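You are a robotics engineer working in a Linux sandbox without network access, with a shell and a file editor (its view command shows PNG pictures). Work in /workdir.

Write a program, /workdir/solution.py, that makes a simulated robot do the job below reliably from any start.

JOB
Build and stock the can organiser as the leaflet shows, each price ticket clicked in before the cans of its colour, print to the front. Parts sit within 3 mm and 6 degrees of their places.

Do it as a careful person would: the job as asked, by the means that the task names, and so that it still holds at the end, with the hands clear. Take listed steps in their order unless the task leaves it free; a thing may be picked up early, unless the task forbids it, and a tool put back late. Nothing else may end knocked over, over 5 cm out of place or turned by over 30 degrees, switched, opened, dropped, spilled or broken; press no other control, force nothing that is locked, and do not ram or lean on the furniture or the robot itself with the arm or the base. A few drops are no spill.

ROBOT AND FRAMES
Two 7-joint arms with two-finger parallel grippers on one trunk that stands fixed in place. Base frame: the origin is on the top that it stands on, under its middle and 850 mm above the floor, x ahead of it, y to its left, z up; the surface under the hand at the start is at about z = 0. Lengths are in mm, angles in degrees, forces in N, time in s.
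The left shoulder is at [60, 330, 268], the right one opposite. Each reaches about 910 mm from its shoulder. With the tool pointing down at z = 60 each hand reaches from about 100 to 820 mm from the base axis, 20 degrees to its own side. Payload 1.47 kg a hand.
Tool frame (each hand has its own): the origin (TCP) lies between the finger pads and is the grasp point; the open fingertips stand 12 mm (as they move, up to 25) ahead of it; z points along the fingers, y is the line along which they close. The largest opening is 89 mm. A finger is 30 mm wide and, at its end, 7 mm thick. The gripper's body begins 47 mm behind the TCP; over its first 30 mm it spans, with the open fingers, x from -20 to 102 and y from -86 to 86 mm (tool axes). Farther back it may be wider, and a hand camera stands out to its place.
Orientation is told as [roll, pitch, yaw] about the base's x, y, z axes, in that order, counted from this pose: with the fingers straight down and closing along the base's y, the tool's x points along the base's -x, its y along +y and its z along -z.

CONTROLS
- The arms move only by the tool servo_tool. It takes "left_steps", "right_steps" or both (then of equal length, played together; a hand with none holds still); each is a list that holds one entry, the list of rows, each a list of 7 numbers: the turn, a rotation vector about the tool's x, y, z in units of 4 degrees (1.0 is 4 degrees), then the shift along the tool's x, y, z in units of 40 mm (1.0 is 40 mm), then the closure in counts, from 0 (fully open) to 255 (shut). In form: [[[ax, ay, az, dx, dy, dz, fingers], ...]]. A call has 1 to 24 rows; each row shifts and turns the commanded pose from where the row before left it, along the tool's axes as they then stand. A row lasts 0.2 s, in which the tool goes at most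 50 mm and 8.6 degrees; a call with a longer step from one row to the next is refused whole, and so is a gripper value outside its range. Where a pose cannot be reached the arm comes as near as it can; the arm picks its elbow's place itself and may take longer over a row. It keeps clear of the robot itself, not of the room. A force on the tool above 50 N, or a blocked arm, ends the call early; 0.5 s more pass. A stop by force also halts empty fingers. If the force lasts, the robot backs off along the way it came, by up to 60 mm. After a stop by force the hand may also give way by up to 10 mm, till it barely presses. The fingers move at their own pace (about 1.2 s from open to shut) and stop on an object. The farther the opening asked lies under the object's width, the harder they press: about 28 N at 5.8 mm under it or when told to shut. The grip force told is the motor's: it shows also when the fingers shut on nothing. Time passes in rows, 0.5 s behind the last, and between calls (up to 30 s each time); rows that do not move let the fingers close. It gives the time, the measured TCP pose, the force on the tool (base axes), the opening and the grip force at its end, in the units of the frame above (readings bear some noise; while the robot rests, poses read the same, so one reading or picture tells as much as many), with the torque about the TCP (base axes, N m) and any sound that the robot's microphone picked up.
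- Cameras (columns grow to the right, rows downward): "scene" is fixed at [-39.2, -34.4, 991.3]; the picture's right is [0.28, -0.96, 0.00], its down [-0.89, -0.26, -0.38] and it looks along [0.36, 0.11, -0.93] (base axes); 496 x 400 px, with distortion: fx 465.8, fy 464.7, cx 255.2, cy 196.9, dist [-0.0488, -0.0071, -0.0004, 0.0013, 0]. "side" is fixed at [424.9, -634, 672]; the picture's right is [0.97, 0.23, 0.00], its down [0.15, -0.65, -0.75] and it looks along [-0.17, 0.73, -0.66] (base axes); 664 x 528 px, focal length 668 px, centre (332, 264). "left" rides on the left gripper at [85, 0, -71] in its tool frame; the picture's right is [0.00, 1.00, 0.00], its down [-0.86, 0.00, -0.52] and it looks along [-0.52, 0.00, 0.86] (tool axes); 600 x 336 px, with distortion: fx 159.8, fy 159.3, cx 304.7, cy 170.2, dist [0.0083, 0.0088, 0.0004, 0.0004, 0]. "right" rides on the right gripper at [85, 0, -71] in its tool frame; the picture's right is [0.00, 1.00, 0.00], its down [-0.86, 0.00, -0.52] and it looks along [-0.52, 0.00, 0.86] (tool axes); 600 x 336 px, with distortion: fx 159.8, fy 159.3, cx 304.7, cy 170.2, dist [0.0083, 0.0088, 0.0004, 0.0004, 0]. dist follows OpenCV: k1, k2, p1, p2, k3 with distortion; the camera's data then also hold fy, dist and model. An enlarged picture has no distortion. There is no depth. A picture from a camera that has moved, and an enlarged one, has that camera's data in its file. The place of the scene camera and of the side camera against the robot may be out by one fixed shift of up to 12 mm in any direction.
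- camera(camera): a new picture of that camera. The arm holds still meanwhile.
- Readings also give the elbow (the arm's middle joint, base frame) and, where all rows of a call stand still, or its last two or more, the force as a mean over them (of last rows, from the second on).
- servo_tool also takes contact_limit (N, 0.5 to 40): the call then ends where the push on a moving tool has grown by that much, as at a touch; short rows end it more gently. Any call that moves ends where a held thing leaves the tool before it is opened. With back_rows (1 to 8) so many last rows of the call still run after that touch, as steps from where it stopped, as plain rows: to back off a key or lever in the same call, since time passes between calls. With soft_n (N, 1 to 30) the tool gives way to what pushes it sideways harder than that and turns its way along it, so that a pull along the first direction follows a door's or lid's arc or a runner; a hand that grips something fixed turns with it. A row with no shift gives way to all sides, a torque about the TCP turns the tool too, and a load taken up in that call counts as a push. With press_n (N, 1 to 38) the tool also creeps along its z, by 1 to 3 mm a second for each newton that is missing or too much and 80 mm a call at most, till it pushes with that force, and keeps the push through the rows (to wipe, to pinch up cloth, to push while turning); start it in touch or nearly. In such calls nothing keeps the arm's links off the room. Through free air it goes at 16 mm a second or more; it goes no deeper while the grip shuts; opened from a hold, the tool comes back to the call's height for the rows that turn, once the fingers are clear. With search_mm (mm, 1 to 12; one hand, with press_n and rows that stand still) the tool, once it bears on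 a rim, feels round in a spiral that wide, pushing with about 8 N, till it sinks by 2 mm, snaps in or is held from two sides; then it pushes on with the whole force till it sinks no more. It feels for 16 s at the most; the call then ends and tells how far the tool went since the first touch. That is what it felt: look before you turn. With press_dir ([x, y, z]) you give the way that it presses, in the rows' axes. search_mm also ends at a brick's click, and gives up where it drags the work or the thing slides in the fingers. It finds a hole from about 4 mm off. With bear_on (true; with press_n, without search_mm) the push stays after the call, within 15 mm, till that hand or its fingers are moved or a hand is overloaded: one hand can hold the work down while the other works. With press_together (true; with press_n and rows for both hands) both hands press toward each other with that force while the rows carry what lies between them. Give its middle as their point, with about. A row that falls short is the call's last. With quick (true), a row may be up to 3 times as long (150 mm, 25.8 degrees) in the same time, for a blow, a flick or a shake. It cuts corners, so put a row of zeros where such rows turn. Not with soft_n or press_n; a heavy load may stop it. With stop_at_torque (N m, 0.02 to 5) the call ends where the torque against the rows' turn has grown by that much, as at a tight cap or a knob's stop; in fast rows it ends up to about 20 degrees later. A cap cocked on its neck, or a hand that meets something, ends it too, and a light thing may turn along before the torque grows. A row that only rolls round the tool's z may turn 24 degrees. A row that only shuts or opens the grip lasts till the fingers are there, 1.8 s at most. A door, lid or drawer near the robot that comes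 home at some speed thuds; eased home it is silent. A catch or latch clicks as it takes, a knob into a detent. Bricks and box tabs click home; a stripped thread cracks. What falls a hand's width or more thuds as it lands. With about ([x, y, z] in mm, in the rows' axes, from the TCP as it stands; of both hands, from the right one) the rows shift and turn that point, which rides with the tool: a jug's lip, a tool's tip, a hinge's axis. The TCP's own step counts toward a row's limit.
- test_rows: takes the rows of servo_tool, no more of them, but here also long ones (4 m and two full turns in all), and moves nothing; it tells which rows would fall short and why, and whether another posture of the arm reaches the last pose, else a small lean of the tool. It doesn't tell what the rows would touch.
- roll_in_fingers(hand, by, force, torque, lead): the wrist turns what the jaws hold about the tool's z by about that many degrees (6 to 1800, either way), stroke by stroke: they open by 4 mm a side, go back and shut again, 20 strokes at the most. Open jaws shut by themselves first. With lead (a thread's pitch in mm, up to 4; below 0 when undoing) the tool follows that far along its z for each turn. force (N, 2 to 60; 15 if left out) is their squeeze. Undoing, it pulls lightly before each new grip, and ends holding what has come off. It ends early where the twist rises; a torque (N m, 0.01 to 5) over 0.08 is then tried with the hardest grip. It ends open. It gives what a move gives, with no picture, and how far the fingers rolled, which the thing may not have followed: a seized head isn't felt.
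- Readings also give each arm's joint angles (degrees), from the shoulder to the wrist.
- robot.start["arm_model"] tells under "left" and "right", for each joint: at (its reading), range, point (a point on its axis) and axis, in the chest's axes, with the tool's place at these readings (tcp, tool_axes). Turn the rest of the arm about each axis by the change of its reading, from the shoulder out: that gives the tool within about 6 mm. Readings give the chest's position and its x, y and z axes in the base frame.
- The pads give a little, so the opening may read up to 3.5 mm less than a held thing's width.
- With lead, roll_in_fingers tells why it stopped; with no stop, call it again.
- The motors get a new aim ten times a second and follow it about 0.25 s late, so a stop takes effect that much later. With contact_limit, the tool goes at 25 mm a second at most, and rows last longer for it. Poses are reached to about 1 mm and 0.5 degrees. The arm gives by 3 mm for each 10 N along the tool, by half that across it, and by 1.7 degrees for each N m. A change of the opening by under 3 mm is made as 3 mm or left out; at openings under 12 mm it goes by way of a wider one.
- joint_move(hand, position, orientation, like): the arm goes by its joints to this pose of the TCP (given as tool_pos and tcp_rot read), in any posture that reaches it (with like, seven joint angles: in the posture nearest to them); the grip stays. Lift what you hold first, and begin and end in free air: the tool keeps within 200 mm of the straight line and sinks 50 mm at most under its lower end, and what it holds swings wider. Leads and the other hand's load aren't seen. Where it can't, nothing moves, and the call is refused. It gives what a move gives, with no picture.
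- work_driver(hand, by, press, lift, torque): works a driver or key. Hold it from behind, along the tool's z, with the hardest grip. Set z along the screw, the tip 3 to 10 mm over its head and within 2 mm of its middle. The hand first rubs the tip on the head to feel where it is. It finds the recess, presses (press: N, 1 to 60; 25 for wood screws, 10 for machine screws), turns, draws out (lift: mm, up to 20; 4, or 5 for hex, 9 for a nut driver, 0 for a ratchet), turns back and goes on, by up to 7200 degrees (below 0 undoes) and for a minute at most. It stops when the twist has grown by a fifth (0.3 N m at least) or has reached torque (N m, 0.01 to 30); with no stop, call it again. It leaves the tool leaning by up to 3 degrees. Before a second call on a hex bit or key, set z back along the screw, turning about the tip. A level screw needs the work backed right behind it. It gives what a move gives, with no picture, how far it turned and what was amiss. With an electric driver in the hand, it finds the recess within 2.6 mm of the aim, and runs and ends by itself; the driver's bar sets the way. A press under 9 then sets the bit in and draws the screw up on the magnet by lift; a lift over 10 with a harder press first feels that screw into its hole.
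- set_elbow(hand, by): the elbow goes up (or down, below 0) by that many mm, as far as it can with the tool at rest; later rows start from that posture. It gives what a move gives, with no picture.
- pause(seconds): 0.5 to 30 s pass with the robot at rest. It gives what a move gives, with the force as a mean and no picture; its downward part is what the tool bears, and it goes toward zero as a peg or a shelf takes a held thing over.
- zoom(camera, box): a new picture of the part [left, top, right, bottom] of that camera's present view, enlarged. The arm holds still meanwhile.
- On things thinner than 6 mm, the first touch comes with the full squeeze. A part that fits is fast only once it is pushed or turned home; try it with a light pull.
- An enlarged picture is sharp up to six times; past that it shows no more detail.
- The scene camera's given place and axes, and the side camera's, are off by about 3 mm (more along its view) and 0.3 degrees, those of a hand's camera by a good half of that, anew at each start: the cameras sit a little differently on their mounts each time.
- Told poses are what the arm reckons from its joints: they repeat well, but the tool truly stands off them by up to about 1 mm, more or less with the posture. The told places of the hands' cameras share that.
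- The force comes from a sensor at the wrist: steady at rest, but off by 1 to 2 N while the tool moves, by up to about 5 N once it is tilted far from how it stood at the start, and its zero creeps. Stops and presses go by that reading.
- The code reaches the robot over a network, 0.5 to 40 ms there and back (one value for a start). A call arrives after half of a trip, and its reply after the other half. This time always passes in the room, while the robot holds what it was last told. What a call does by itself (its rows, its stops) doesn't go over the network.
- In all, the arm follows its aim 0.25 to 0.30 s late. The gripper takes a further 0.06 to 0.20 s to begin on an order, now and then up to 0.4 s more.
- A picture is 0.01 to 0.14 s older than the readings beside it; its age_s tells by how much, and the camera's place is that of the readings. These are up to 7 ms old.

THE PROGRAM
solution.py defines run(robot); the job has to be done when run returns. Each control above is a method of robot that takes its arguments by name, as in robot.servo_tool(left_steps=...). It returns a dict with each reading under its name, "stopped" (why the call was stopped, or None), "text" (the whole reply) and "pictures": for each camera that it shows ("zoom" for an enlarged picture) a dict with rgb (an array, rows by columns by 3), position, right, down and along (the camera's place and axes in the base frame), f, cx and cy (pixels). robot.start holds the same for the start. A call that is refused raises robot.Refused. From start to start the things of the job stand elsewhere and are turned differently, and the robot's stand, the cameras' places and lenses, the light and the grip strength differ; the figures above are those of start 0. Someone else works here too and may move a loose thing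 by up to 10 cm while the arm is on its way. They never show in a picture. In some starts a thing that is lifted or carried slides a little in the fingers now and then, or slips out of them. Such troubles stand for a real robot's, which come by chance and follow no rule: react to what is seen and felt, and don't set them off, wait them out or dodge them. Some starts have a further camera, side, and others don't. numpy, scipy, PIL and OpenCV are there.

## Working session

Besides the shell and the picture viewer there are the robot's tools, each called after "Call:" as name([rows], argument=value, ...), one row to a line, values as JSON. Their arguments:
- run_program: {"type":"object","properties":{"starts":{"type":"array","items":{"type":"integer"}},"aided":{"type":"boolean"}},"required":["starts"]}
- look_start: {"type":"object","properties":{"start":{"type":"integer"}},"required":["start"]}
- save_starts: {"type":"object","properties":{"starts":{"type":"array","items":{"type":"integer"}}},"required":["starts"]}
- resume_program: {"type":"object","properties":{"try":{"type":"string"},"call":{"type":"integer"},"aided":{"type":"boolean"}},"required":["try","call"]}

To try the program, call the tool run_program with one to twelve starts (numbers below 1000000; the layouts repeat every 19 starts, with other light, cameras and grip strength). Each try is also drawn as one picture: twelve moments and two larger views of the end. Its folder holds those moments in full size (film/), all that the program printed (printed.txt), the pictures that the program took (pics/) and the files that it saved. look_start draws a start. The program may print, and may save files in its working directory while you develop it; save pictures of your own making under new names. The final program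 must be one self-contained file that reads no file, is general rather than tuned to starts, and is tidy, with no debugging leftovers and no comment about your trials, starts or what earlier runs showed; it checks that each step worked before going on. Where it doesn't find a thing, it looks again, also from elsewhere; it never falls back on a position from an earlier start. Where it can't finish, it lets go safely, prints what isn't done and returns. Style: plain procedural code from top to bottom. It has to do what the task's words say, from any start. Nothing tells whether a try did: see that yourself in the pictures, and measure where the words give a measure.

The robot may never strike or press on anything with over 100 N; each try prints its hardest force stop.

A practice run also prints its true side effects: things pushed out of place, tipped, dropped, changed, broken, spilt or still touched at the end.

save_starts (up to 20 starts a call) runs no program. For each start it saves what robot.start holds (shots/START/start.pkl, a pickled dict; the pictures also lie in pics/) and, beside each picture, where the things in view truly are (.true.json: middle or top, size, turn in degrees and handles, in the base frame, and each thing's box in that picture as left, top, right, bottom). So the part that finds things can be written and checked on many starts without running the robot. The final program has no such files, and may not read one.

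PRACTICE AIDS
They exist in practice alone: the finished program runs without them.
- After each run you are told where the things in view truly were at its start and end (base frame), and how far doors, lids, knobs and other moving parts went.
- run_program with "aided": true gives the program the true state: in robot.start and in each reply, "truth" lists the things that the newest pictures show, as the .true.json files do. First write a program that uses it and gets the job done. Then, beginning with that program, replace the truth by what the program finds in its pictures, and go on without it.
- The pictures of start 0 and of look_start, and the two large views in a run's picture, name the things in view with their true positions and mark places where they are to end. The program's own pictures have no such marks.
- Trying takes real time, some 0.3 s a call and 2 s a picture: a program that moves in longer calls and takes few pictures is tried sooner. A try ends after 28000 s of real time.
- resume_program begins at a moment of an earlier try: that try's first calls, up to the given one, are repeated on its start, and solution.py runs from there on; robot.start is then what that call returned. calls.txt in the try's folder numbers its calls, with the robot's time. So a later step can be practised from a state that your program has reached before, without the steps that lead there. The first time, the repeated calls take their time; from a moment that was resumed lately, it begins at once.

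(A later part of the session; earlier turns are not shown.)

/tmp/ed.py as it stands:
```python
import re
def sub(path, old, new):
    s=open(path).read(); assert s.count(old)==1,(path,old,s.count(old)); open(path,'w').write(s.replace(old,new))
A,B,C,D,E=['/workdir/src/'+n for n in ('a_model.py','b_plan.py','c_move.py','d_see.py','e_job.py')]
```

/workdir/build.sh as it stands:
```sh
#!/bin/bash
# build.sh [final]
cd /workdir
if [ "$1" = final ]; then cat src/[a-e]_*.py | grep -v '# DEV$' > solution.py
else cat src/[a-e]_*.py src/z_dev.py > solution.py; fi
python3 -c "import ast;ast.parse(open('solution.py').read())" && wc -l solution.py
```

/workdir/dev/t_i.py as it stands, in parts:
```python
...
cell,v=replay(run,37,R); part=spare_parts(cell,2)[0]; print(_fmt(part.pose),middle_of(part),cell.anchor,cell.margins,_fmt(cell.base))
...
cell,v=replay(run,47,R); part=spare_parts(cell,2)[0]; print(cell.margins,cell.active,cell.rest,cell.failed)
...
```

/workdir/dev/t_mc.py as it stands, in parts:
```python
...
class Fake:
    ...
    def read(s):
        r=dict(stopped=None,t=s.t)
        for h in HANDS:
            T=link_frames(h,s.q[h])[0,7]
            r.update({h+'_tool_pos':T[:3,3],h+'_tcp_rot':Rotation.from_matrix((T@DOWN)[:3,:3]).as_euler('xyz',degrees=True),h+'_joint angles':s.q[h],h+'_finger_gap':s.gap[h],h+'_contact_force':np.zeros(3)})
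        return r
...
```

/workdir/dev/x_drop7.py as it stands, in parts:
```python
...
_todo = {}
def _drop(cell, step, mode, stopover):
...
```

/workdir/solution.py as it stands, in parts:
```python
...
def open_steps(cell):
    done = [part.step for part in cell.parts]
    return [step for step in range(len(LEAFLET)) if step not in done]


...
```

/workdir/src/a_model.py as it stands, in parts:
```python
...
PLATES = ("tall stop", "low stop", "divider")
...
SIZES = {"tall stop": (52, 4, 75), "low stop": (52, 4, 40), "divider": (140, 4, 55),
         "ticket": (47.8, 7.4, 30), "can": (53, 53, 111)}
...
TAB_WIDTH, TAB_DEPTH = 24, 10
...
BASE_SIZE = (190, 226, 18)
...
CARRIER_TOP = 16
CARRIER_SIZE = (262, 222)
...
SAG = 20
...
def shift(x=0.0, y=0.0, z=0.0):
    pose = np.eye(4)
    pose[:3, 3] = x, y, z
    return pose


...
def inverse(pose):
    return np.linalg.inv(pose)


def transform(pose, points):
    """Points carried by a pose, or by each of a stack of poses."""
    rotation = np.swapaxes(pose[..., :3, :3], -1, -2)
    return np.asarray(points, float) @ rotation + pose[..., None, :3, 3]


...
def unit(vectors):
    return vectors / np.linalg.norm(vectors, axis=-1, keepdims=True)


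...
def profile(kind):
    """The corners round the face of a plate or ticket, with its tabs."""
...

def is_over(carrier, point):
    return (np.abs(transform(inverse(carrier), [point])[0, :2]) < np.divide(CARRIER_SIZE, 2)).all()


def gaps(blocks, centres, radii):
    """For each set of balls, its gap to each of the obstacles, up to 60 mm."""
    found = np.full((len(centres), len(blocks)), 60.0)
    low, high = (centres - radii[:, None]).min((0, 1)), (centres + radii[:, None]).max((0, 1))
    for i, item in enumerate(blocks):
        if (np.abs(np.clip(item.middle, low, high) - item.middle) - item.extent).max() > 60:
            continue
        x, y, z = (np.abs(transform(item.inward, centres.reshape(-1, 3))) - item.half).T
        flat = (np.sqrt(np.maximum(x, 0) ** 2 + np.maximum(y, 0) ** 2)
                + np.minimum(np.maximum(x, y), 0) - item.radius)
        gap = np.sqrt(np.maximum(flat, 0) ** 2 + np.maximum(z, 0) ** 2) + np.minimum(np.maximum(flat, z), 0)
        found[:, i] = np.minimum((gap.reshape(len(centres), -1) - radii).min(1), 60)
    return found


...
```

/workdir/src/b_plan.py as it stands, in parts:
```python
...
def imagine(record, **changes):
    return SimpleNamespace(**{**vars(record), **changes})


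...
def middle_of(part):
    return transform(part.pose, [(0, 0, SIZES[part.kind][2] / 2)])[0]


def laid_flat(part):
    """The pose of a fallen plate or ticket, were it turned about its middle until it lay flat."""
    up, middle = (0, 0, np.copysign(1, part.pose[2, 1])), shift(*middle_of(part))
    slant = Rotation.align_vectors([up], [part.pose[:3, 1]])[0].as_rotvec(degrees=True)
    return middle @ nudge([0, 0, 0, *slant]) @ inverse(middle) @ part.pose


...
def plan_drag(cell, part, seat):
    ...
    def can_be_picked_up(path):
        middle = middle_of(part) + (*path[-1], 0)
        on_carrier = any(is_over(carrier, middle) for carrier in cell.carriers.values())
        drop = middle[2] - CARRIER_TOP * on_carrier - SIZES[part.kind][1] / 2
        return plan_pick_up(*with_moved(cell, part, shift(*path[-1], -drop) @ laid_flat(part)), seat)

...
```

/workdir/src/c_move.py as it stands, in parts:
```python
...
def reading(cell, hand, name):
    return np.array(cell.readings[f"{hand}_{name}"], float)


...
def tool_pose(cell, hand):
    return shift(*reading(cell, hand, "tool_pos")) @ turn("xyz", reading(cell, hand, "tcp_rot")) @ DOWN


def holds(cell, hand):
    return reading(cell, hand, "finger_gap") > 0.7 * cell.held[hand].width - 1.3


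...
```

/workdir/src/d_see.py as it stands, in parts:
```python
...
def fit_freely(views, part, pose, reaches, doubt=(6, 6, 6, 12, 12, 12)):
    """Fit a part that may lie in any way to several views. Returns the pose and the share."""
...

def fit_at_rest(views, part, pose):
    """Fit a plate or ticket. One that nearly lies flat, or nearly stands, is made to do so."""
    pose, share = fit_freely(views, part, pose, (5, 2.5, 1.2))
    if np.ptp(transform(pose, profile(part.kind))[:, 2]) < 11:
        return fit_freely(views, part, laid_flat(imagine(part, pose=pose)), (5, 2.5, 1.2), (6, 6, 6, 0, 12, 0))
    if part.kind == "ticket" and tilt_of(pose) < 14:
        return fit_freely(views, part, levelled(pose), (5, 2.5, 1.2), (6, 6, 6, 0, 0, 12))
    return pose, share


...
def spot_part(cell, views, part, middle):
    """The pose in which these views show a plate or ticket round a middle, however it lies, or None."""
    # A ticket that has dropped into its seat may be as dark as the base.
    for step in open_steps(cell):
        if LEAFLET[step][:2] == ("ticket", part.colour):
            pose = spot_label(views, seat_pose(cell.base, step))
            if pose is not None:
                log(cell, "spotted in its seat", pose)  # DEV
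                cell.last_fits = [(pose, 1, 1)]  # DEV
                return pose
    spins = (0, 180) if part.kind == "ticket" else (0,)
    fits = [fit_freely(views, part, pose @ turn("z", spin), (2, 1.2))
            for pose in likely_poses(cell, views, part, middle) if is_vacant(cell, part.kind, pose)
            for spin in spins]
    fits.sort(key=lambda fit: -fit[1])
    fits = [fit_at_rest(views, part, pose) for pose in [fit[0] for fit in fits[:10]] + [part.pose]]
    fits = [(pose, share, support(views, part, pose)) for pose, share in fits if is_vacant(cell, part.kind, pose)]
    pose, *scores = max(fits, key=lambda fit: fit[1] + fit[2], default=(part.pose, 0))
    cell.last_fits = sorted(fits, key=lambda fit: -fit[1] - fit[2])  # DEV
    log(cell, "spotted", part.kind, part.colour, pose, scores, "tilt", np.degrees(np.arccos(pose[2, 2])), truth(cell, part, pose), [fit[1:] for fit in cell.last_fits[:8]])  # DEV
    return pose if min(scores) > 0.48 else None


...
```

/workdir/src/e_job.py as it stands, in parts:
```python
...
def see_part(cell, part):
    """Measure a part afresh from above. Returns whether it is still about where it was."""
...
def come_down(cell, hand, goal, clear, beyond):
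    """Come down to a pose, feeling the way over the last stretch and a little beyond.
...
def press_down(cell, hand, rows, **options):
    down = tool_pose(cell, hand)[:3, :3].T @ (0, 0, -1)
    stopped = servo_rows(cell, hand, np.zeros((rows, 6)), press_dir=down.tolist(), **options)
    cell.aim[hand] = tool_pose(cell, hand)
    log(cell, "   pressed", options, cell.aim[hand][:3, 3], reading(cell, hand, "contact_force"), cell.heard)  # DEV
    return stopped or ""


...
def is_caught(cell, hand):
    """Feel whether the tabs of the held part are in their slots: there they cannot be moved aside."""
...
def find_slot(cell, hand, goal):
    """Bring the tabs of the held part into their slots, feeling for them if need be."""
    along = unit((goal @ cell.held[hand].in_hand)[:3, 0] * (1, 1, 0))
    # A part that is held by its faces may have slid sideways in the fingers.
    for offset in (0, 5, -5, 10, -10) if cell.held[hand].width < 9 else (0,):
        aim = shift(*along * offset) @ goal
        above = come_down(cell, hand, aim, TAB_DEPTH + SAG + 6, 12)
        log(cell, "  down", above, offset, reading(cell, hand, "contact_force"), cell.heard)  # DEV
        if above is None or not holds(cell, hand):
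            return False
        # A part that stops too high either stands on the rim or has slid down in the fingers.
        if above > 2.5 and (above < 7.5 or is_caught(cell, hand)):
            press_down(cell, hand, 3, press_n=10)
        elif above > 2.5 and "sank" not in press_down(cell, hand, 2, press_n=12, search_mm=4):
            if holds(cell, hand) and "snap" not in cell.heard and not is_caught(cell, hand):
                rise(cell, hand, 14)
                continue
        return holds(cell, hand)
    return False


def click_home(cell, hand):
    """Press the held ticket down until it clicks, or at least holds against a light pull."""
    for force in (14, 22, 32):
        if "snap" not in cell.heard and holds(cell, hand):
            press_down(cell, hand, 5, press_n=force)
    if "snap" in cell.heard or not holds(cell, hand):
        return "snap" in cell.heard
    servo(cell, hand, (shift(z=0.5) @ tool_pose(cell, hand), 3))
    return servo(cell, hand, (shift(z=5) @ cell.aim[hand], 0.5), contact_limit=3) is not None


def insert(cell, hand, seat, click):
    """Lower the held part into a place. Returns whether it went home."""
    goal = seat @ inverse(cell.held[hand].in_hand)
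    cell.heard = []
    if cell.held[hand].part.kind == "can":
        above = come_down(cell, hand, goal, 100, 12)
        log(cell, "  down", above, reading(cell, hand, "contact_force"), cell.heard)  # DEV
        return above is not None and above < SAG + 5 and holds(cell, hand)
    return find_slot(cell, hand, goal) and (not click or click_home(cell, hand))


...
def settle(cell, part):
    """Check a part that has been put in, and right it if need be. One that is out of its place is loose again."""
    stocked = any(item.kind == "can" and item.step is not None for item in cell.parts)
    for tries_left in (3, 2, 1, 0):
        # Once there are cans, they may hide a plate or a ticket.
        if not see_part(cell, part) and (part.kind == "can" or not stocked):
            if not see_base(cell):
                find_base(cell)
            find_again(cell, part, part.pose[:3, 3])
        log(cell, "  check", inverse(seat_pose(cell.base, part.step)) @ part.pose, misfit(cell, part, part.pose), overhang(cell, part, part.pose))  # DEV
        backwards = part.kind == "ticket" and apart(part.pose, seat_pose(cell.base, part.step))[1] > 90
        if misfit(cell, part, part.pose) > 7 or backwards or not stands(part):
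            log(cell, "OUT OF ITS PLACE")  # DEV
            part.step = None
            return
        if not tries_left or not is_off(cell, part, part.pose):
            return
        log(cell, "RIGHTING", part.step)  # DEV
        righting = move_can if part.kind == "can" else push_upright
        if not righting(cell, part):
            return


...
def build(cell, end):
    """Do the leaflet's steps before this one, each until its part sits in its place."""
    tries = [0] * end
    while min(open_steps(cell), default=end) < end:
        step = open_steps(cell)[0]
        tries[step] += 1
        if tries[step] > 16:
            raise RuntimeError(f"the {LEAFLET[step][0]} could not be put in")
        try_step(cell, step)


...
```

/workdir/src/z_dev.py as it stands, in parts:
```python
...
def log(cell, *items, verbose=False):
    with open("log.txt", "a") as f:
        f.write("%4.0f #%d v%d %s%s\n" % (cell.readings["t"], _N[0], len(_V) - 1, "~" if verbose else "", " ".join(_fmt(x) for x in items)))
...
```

View /workdir/v/a.png

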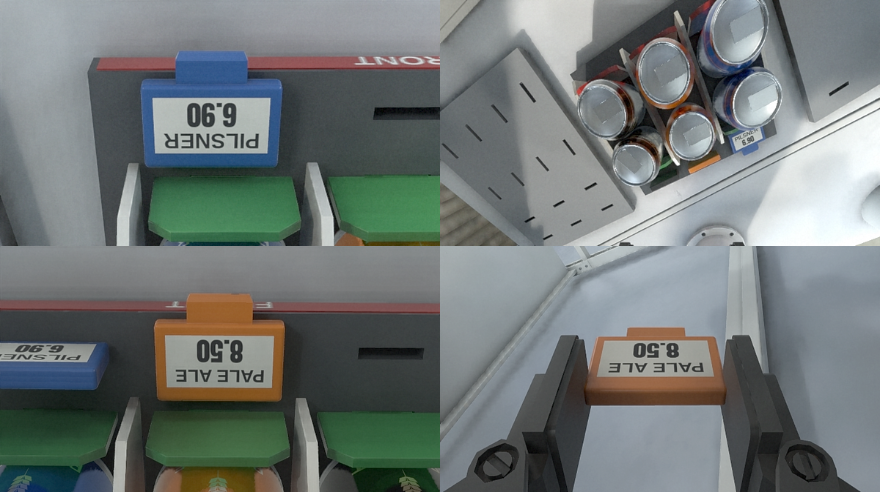

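```bash
cd /workdir && python3 - <<'EOF'
exec(open('/tmp/ed.py').read())
sub(A,'''def gaps(blocks, centres, radii):''','''def ground_under(cell, point):
    if is_over(cell.base, point, BASE_SIZE):
        return BASE_SIZE[2]
    return CARRIER_TOP * any(is_over(carrier, point) for carrier in cell.carriers.values())


def gaps(blocks, centres, radii):''')
sub(A,'''def is_over(carrier, point):
    return (np.abs(transform(inverse(carrier), [point])[0, :2]) < np.divide(CARRIER_SIZE, 2)).all()''','''def is_over(carrier, point, size=CARRIER_SIZE):
    return (np.abs(transform(inverse(carrier), [point])[0, :2]) < np.divide(size[:2], 2)).all()''')
sub(B,'''        on_carrier = any(is_over(carrier, middle) for carrier in cell.carriers.values())
        drop = middle[2] - CARRIER_TOP * on_carrier - SIZES[part.kind][1] / 2
''','''        drop = middle[2] - ground_under(cell, middle) - SIZES[part.kind][1] / 2
''')
sub(D,'''def fit_at_rest(views, part, pose):
    """Fit a plate or ticket. One that nearly lies flat, or nearly stands, is made to do so."""''','''def fit_at_rest(cell, views, part, pose):
    """Fit a plate or ticket. One that nearly lies flat on the ground, or nearly stands, is made to do so."""''')
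sub(D,'''    if np.ptp(transform(pose, profile(part.kind))[:, 2]) < 11:
        return fit_freely(views, part, laid_flat(imagine(part, pose=pose)), (5, 2.5, 1.2), (6, 6, 6, 0, 12, 0))
''','''    found = imagine(part, pose=pose)
    drop = middle_of(found)[2] - ground_under(cell, middle_of(found)) - SIZES[part.kind][1] / 2
    if np.ptp(transform(pose, profile(part.kind))[:, 2]) < 11 and abs(drop) < 0.7 * SIZES[part.kind][1]:
        return fit_freely(views, part, shift(z=-drop) @ laid_flat(found), (5, 2.5, 1.2), (6, 0.4, 6, 0, 12, 0))
''')
sub(D,"fit_at_rest(views, part, pose) for","fit_at_rest(cell, views, part, pose) for")
sub(E,'''    """Bring the tabs of the held part into their slots, feeling for them if need be."""
    along = unit((goal @ cell.held[hand].in_hand)[:3, 0] * (1, 1, 0))
    # A part that is held by its faces may have slid sideways in the fingers.
    for offset in (0, 5, -5, 10, -10) if cell.held[hand].width < 9 else (0,):''','''    """Bring the tabs of a part that is held by its faces into their slots, rubbing round for them if need be."""
    along = unit((goal @ cell.held[hand].in_hand)[:3, 0] * (1, 1, 0))
    # The part may have slid sideways in the fingers.
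    for offset in (0, 5, -5, 10, -10):''')
sub(E,'''def click_home(cell, hand):''','''def tap_for_slot(cell, hand, goal):
    """Bring the tab of a part that is held by its ends into its slot. It is tapped about: rubbed, it would swing."""
    axes = (goal @ cell.held[hand].in_hand)[:3, :2]
    for offset in sorted(product((0, 1.3, -1.3), np.linspace(-4.2, 4.2, 7)), key=np.linalg.norm):
        above = come_down(cell, hand, shift(*axes @ offset) @ goal, TAB_DEPTH + SAG + 6, 12)
        log(cell, "  down", above, offset, reading(cell, hand, "contact_force"), cell.heard, (inverse(goal) @ tool_pose(cell, hand))[:2, 3])  # DEV
        if above is None or not holds(cell, hand):
            return False
        if "snap" in cell.heard or above < 2.5:
            return True
        if above < 5 or is_caught(cell, hand):
            press_down(cell, hand, 3, press_n=10)
            return holds(cell, hand)
    return False


def click_home(cell, hand):''')
sub(E,'''    return find_slot(cell, hand, goal) and (not click or click_home(cell, hand))''','''    feel = find_slot if cell.held[hand].width < 9 else tap_for_slot
    return feel(cell, hand, goal) and (not click or click_home(cell, hand))''')
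sub(E,'''        # Once there are cans, they may hide a plate or a ticket.
        if not see_part(cell, part) and (part.kind == "can" or not stocked):''','''        # Once there are cans, they may hide a plate.
        if not see_part(cell, part) and not (stocked and part.kind in PLATES):''')
sub(E,"if tries[step] > 16:","if tries[step] > 24:")
EOF
grep -n "^SAG\|SAG =" -B1 src/*.py; cat src/c_move.py; cat dev/x_drop7.py
```

```text
src/a_model.py-105-# How far a held part may have slid down in the fingers.
src/a_model.py:106:SAG = 20


# ---------------------------------------------------------------------------------------------
# Moving

def call(cell, control, **arguments):
    """Use one of the robot's controls and keep its readings."""
    reply = getattr(cell.robot, control)(**arguments)
    cell.readings.update(reply)
    cell.heard += [sound for sound in ("snap", "thud") if sound in str(reply.get("heard"))]
    for hand, held in cell.held.items():
        if held:
            held.part.pose = tool_pose(cell, hand) @ held.in_hand
    return reply


def reading(cell, hand, name):
    return np.array(cell.readings[f"{hand}_{name}"], float)


def joints_of(cell, hand):
    return reading(cell, hand, "joint angles")


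def tool_pose(cell, hand):
    return shift(*reading(cell, hand, "tool_pos")) @ turn("xyz", reading(cell, hand, "tcp_rot")) @ DOWN


def holds(cell, hand):
    return reading(cell, hand, "finger_gap") > 0.7 * cell.held[hand].width - 1.3


def counts_for(gap):
    return int(np.clip(round((FULL_GAP - gap) / GAP_PER_COUNT), 0, SHUT))


def servo_rows(cell, hand, rows, **options):
    """Play rows of turn and shift with the fingers as last ordered. Returns why they were stopped."""
    rows = [[*map(float, row), cell.counts[hand]] for row in rows]
    for first in range(0, len(rows), 24):
        reply = call(cell, "servo_tool", **{f"{hand}_steps": [rows[first:first + 24]]}, **options)
        if reply["stopped"]:
            cell.aim[hand] = tool_pose(cell, hand)
            return reply["stopped"]
    return None


def servo(cell, hand, *legs, **options):
    """Move in straight lines. Each leg is a pose and the length of a row on the way to it."""
    rows = []
    for goal, stride in legs:
        step = inverse(cell.aim[hand]) @ goal
        twist = Rotation.from_matrix(step[:3, :3]).as_rotvec()
        distance, angle = apart(cell.aim[hand], goal)
        count = int(np.ceil(max(distance / stride, angle / 8, 1)))
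        for i in range(count):
            along = Rotation.from_rotvec(-twist * i / count).apply(step[:3, 3])
            rows.append(np.r_[np.degrees(twist) / 4, along / 40] / count)
        cell.aim[hand] = goal
    return servo_rows(cell, hand, rows, **options)


def set_fingers(cell, hand, gap):
    if cell.counts[hand] != counts_for(gap):
        cell.counts[hand] = counts_for(gap)
        servo_rows(cell, hand, [np.zeros(6)])


def travel(cell, hand, goal):
    """Bring an arm to a posture on a way that is clear. Returns why it was stopped."""
    corners = route(cell, hand, joints_of(cell, hand), goal)
    if corners is None:
        log(cell, "NO WAY", hand, joints_of(cell, hand), goal)  # DEV
        return "no clear way"
    # Only on short moves does the arm surely keep to the straight line between two postures.
    stops = [joints_of(cell, hand)]
    for corner in corners:
        places = link_frames(hand, np.linspace(stops[-1], corner, 9))[:, 7, :3, 3]
        length = np.linalg.norm(np.diff(places, axis=0), axis=1).sum()
        count = int(max(length / 230, np.abs(corner - stops[-1])[:6].max() / 50)) + 1
        stops += list(np.linspace(stops[-1], corner, count + 1)[1:])
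    for joints in stops[1:]:
        pose = link_frames(hand, joints)[0, 7]
        angles = Rotation.from_matrix((pose @ DOWN)[:3, :3]).as_euler("xyz", degrees=True)
        try:
            reply = call(cell, "joint_move", hand=hand, position=pose[:3, 3].tolist(),
                         orientation=angles.tolist(), like=joints.tolist())
        except cell.robot.Refused as refusal:
            log(cell, "REFUSED", hand, joints, str(refusal)[:200])  # DEV
            return str(refusal)
        cell.aim[hand] = tool_pose(cell, hand) if reply["stopped"] else pose
        if reply["stopped"] or np.abs(joints_of(cell, hand) - joints)[4:].max() > 60:
            return reply["stopped"] or "the arm took another posture"
    return None


def arrive(cell, hand, posture):
    """Travel to a posture, and note it as one to avoid if that fails. Returns whether the arm is there."""
    stopped = travel(cell, hand, posture)
    if stopped and (not cell.held[hand] or holds(cell, hand)):
        cell.failed[hand].append(posture)
    return not stopped


def take_turn(cell, hand):
    """Make room for this arm by sending the other one to its rest."""
    if np.abs(joints_of(cell, other(hand)) - cell.rest[other(hand)]).max() > 5:
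        stopped = travel(cell, other(hand), cell.rest[other(hand)])
        if stopped:
            raise RuntimeError(f"the {other(hand)} arm cannot get out of the way: {stopped}")
        cell.rest[other(hand)] = joints_of(cell, other(hand))
    cell.active = hand


def hover(cell, hand, poses, height=0):
    """Bring a hand this high over the one of these poses that is easiest to take. Returns whether it did."""
    blocks = obstacles(cell)
    idle = arm_as_balls(cell, other(hand), cell.rest[other(hand)])
    options = []
    for pose in poses:
        if tool_gaps(blocks, shift(z=height) @ pose[None], tool_balls(FULL_GAP)).min() > 10:
            joints, cost = stances(blocks, hand, idle, pose, (0, 0, height))
            options += zip(cost + travel_time(joints_of(cell, hand), joints), joints)
    if options:
        take_turn(cell, hand)
    for _, joints in sorted(options, key=lambda option: option[0])[:3]:
        stopped = travel(cell, hand, joints)
        if not stopped or "blocked" in stopped:
            return not stopped
    return False


_deliver = deliver
_todo = {}
def _drop(cell, step, mode, stopover):
    rng = _todo["rng"]; hand = cell.active; held = cell.held[hand]; part = held.part
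    h = 0
    if mode != "lift":
        plan = plan_delivery(cell, hand, held, seat_pose(cell.base, step) if stopover is None else stopover)
        if not plan: return
        way = route(cell, hand, joints_of(cell, hand), plan.posture)
        if way is None: return
        h = rng.uniform(0.1, 0.9) if mode == "transit" else 1
        pts = np.array([joints_of(cell, hand)] + way)
        travel(cell, hand, np.array([np.interp(h * (len(pts) - 1), range(len(pts)), pts[:, k]) for k in range(7)]))
    over = cell.aim[hand]
    if mode != "transit":
        servo(cell, hand, (shift(z=-rng.uniform(0, carry_height(cell, part) - 16)) @ over, 30))
    low = cell.aim[hand]
    at = shift(*middle_of(part)); a = rng.uniform(0, 2 * np.pi); size = rng.uniform(3, 15) if mode == "transit" else rng.uniform(0, 2)
    servo(cell, hand, (at @ nudge([0, 0, 0, size * np.cos(a), size * np.sin(a), 0]) @ inverse(at) @ low, 30))
    log(cell, "FORCED DROP", mode, h, middle_of(part), tilt_of(part.pose))
    set_fingers(cell, hand, release_gap(held.width))
    servo(cell, hand, (over, 30))
    set_fingers(cell, hand, 0)


def deliver(cell, step, stopover, fallen):
    mode = None if fallen else _todo.pop(step, None)
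    if mode and holds(cell, cell.active):
        _drop(cell, step, mode, stopover)
    return _deliver(cell, step, stopover, fallen)


_survey = survey
def survey(cell):
    _survey(cell)
    rng = _todo["rng"] = np.random.default_rng(int(abs(cell.corrections["left"][0, 3]) * 1000))
    for step in (rng.integers(16, 18), 18):
        _todo[int(step)] = str(rng.choice(["lift", "descent", "transit", "transit"]))
```

```bash
cd /workdir && python3 - <<'EOF'
s=open('dev/x_drop7.py').read()
s=s[:s.index('    for step in (rng')]+'''    _todo[int(rng.integers(16, 19))] = "transit"


_tap = tap_for_slot
def tap_for_slot(cell, hand, goal):
    rng = _todo["rng"]; step = open_steps(cell)[0]
    if step > 15 and ("seen", step) not in _todo:
        off = rng.uniform((-1.5, -3), (1.5, 3))
        log(cell, "FORCED OFFSET", off)
        goal = shift(*(goal @ cell.held[hand].in_hand)[:3, :2] @ off) @ goal
    _todo["seen", step] = 1
    return _tap(cell, hand, goal)
'''
s=s.replace("        _drop(cell, step, mode, stopover)\n","        _drop(cell, step, mode, stopover); _todo['seen', step] = 1\n")
open('dev/x_tap.py','w').write(s)
EOF
./build.sh && cat dev/x_tap.py >> solution.py && export OMP_NUM_THREADS=1 OPENBLAS_NUM_THREADS=1 && python3 -m dev.t_spot2 '043_start101' '039*' '043_start112' | cut -c1-110; cat dev/sum.py
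```

```text
2629 solution.py
043_start101 75 ticket 11s OK   <218.0 218.6 15.2|160.7> t84 r-30 0.67/0.71 ; <218.1 218.6 15.2|-19.4> t84 r30
043_start101 80 ticket 11s OK   <197.4 206.5 4.0|157.3> t90 r0 0.66/0.68 ; <197.4 206.5 4.0|-22.8> t90 r-0 0.3
043_start101 85 ticket 12s OK   <200.2 155.0 4.0|-173.5> t90 r0 0.62/0.68 ; <204.4 198.0 3.6|150.8> t21 r-21 0
039_start311 28 tall stop 7s OK   <241.6 388.6 18.1|179.3> t90 r-0 0.93/0.88 ; <250.2 388.9 14.7|18.9> t80 r-6
039_start311 34 tall stop 7s OK   <273.9 166.0 20.7|131.5> t90 r0 0.94/0.87 ; <273.9 166.0 20.7|-48.5> t90 r0 
043_start112 81 ticket 13s OK   <288.1 123.8 22.8|-81.3> t95 r-4 0.83/0.86 ; <287.4 123.8 22.1|98.1> t87 r5 0.
043_start112 92 ticket 14s OK   <197.7 178.3 3.5|89.2> t90 r-0 0.60/0.55 ; <279.0 256.6 -1.2|-93.0> t62 r8 0.5
import sys,glob,re
for d in sorted(glob.glob(f'/workdir/runs/{sys.argv[1]}_*'),key=lambda d:int(d.split('start')[1])):
    L=open(d+'/log.txt').read().splitlines()
    pr=open(d+'/printed.txt').read().strip()[-300:] if glob.glob(d+'/printed.txt') else ''
    s=int(d.split('start')[1]); print('==',s,'layout',s%19,L[-1].strip(),pr)
    step=''
    for l in L:
        m=re.match(r' *\d+ #\d+ v\d+ (\d+ \w.*?) lean',l)
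        if m: step=m.group(1)
        bad=re.search(r'[A-Z]{4}|slid ',l) and '~' not in l
        m=re.search(r'  down (\S+)',l)
        if m and (m.group(1)=='None' or abs(float(m.group(1)))>4): bad=True
        m=re.search(r'load true d\((\S+) (\S+) (\S+)\) yaw (\S+) tilt (\S+)',l)
        if m and 'ticket' not in step and len(sys.argv)>2 and (max(abs(float(m.group(i))) for i in (1,2,3))>3.6 or abs(float(m.group(5)))>3): bad=True
        m=re.search(r'moved \((\S+) ',l)
        if m and float(m.group(1))>6: bad=True
        if bad: print('  ',step,'|',re.sub(' +',' ',l)[:190])
```

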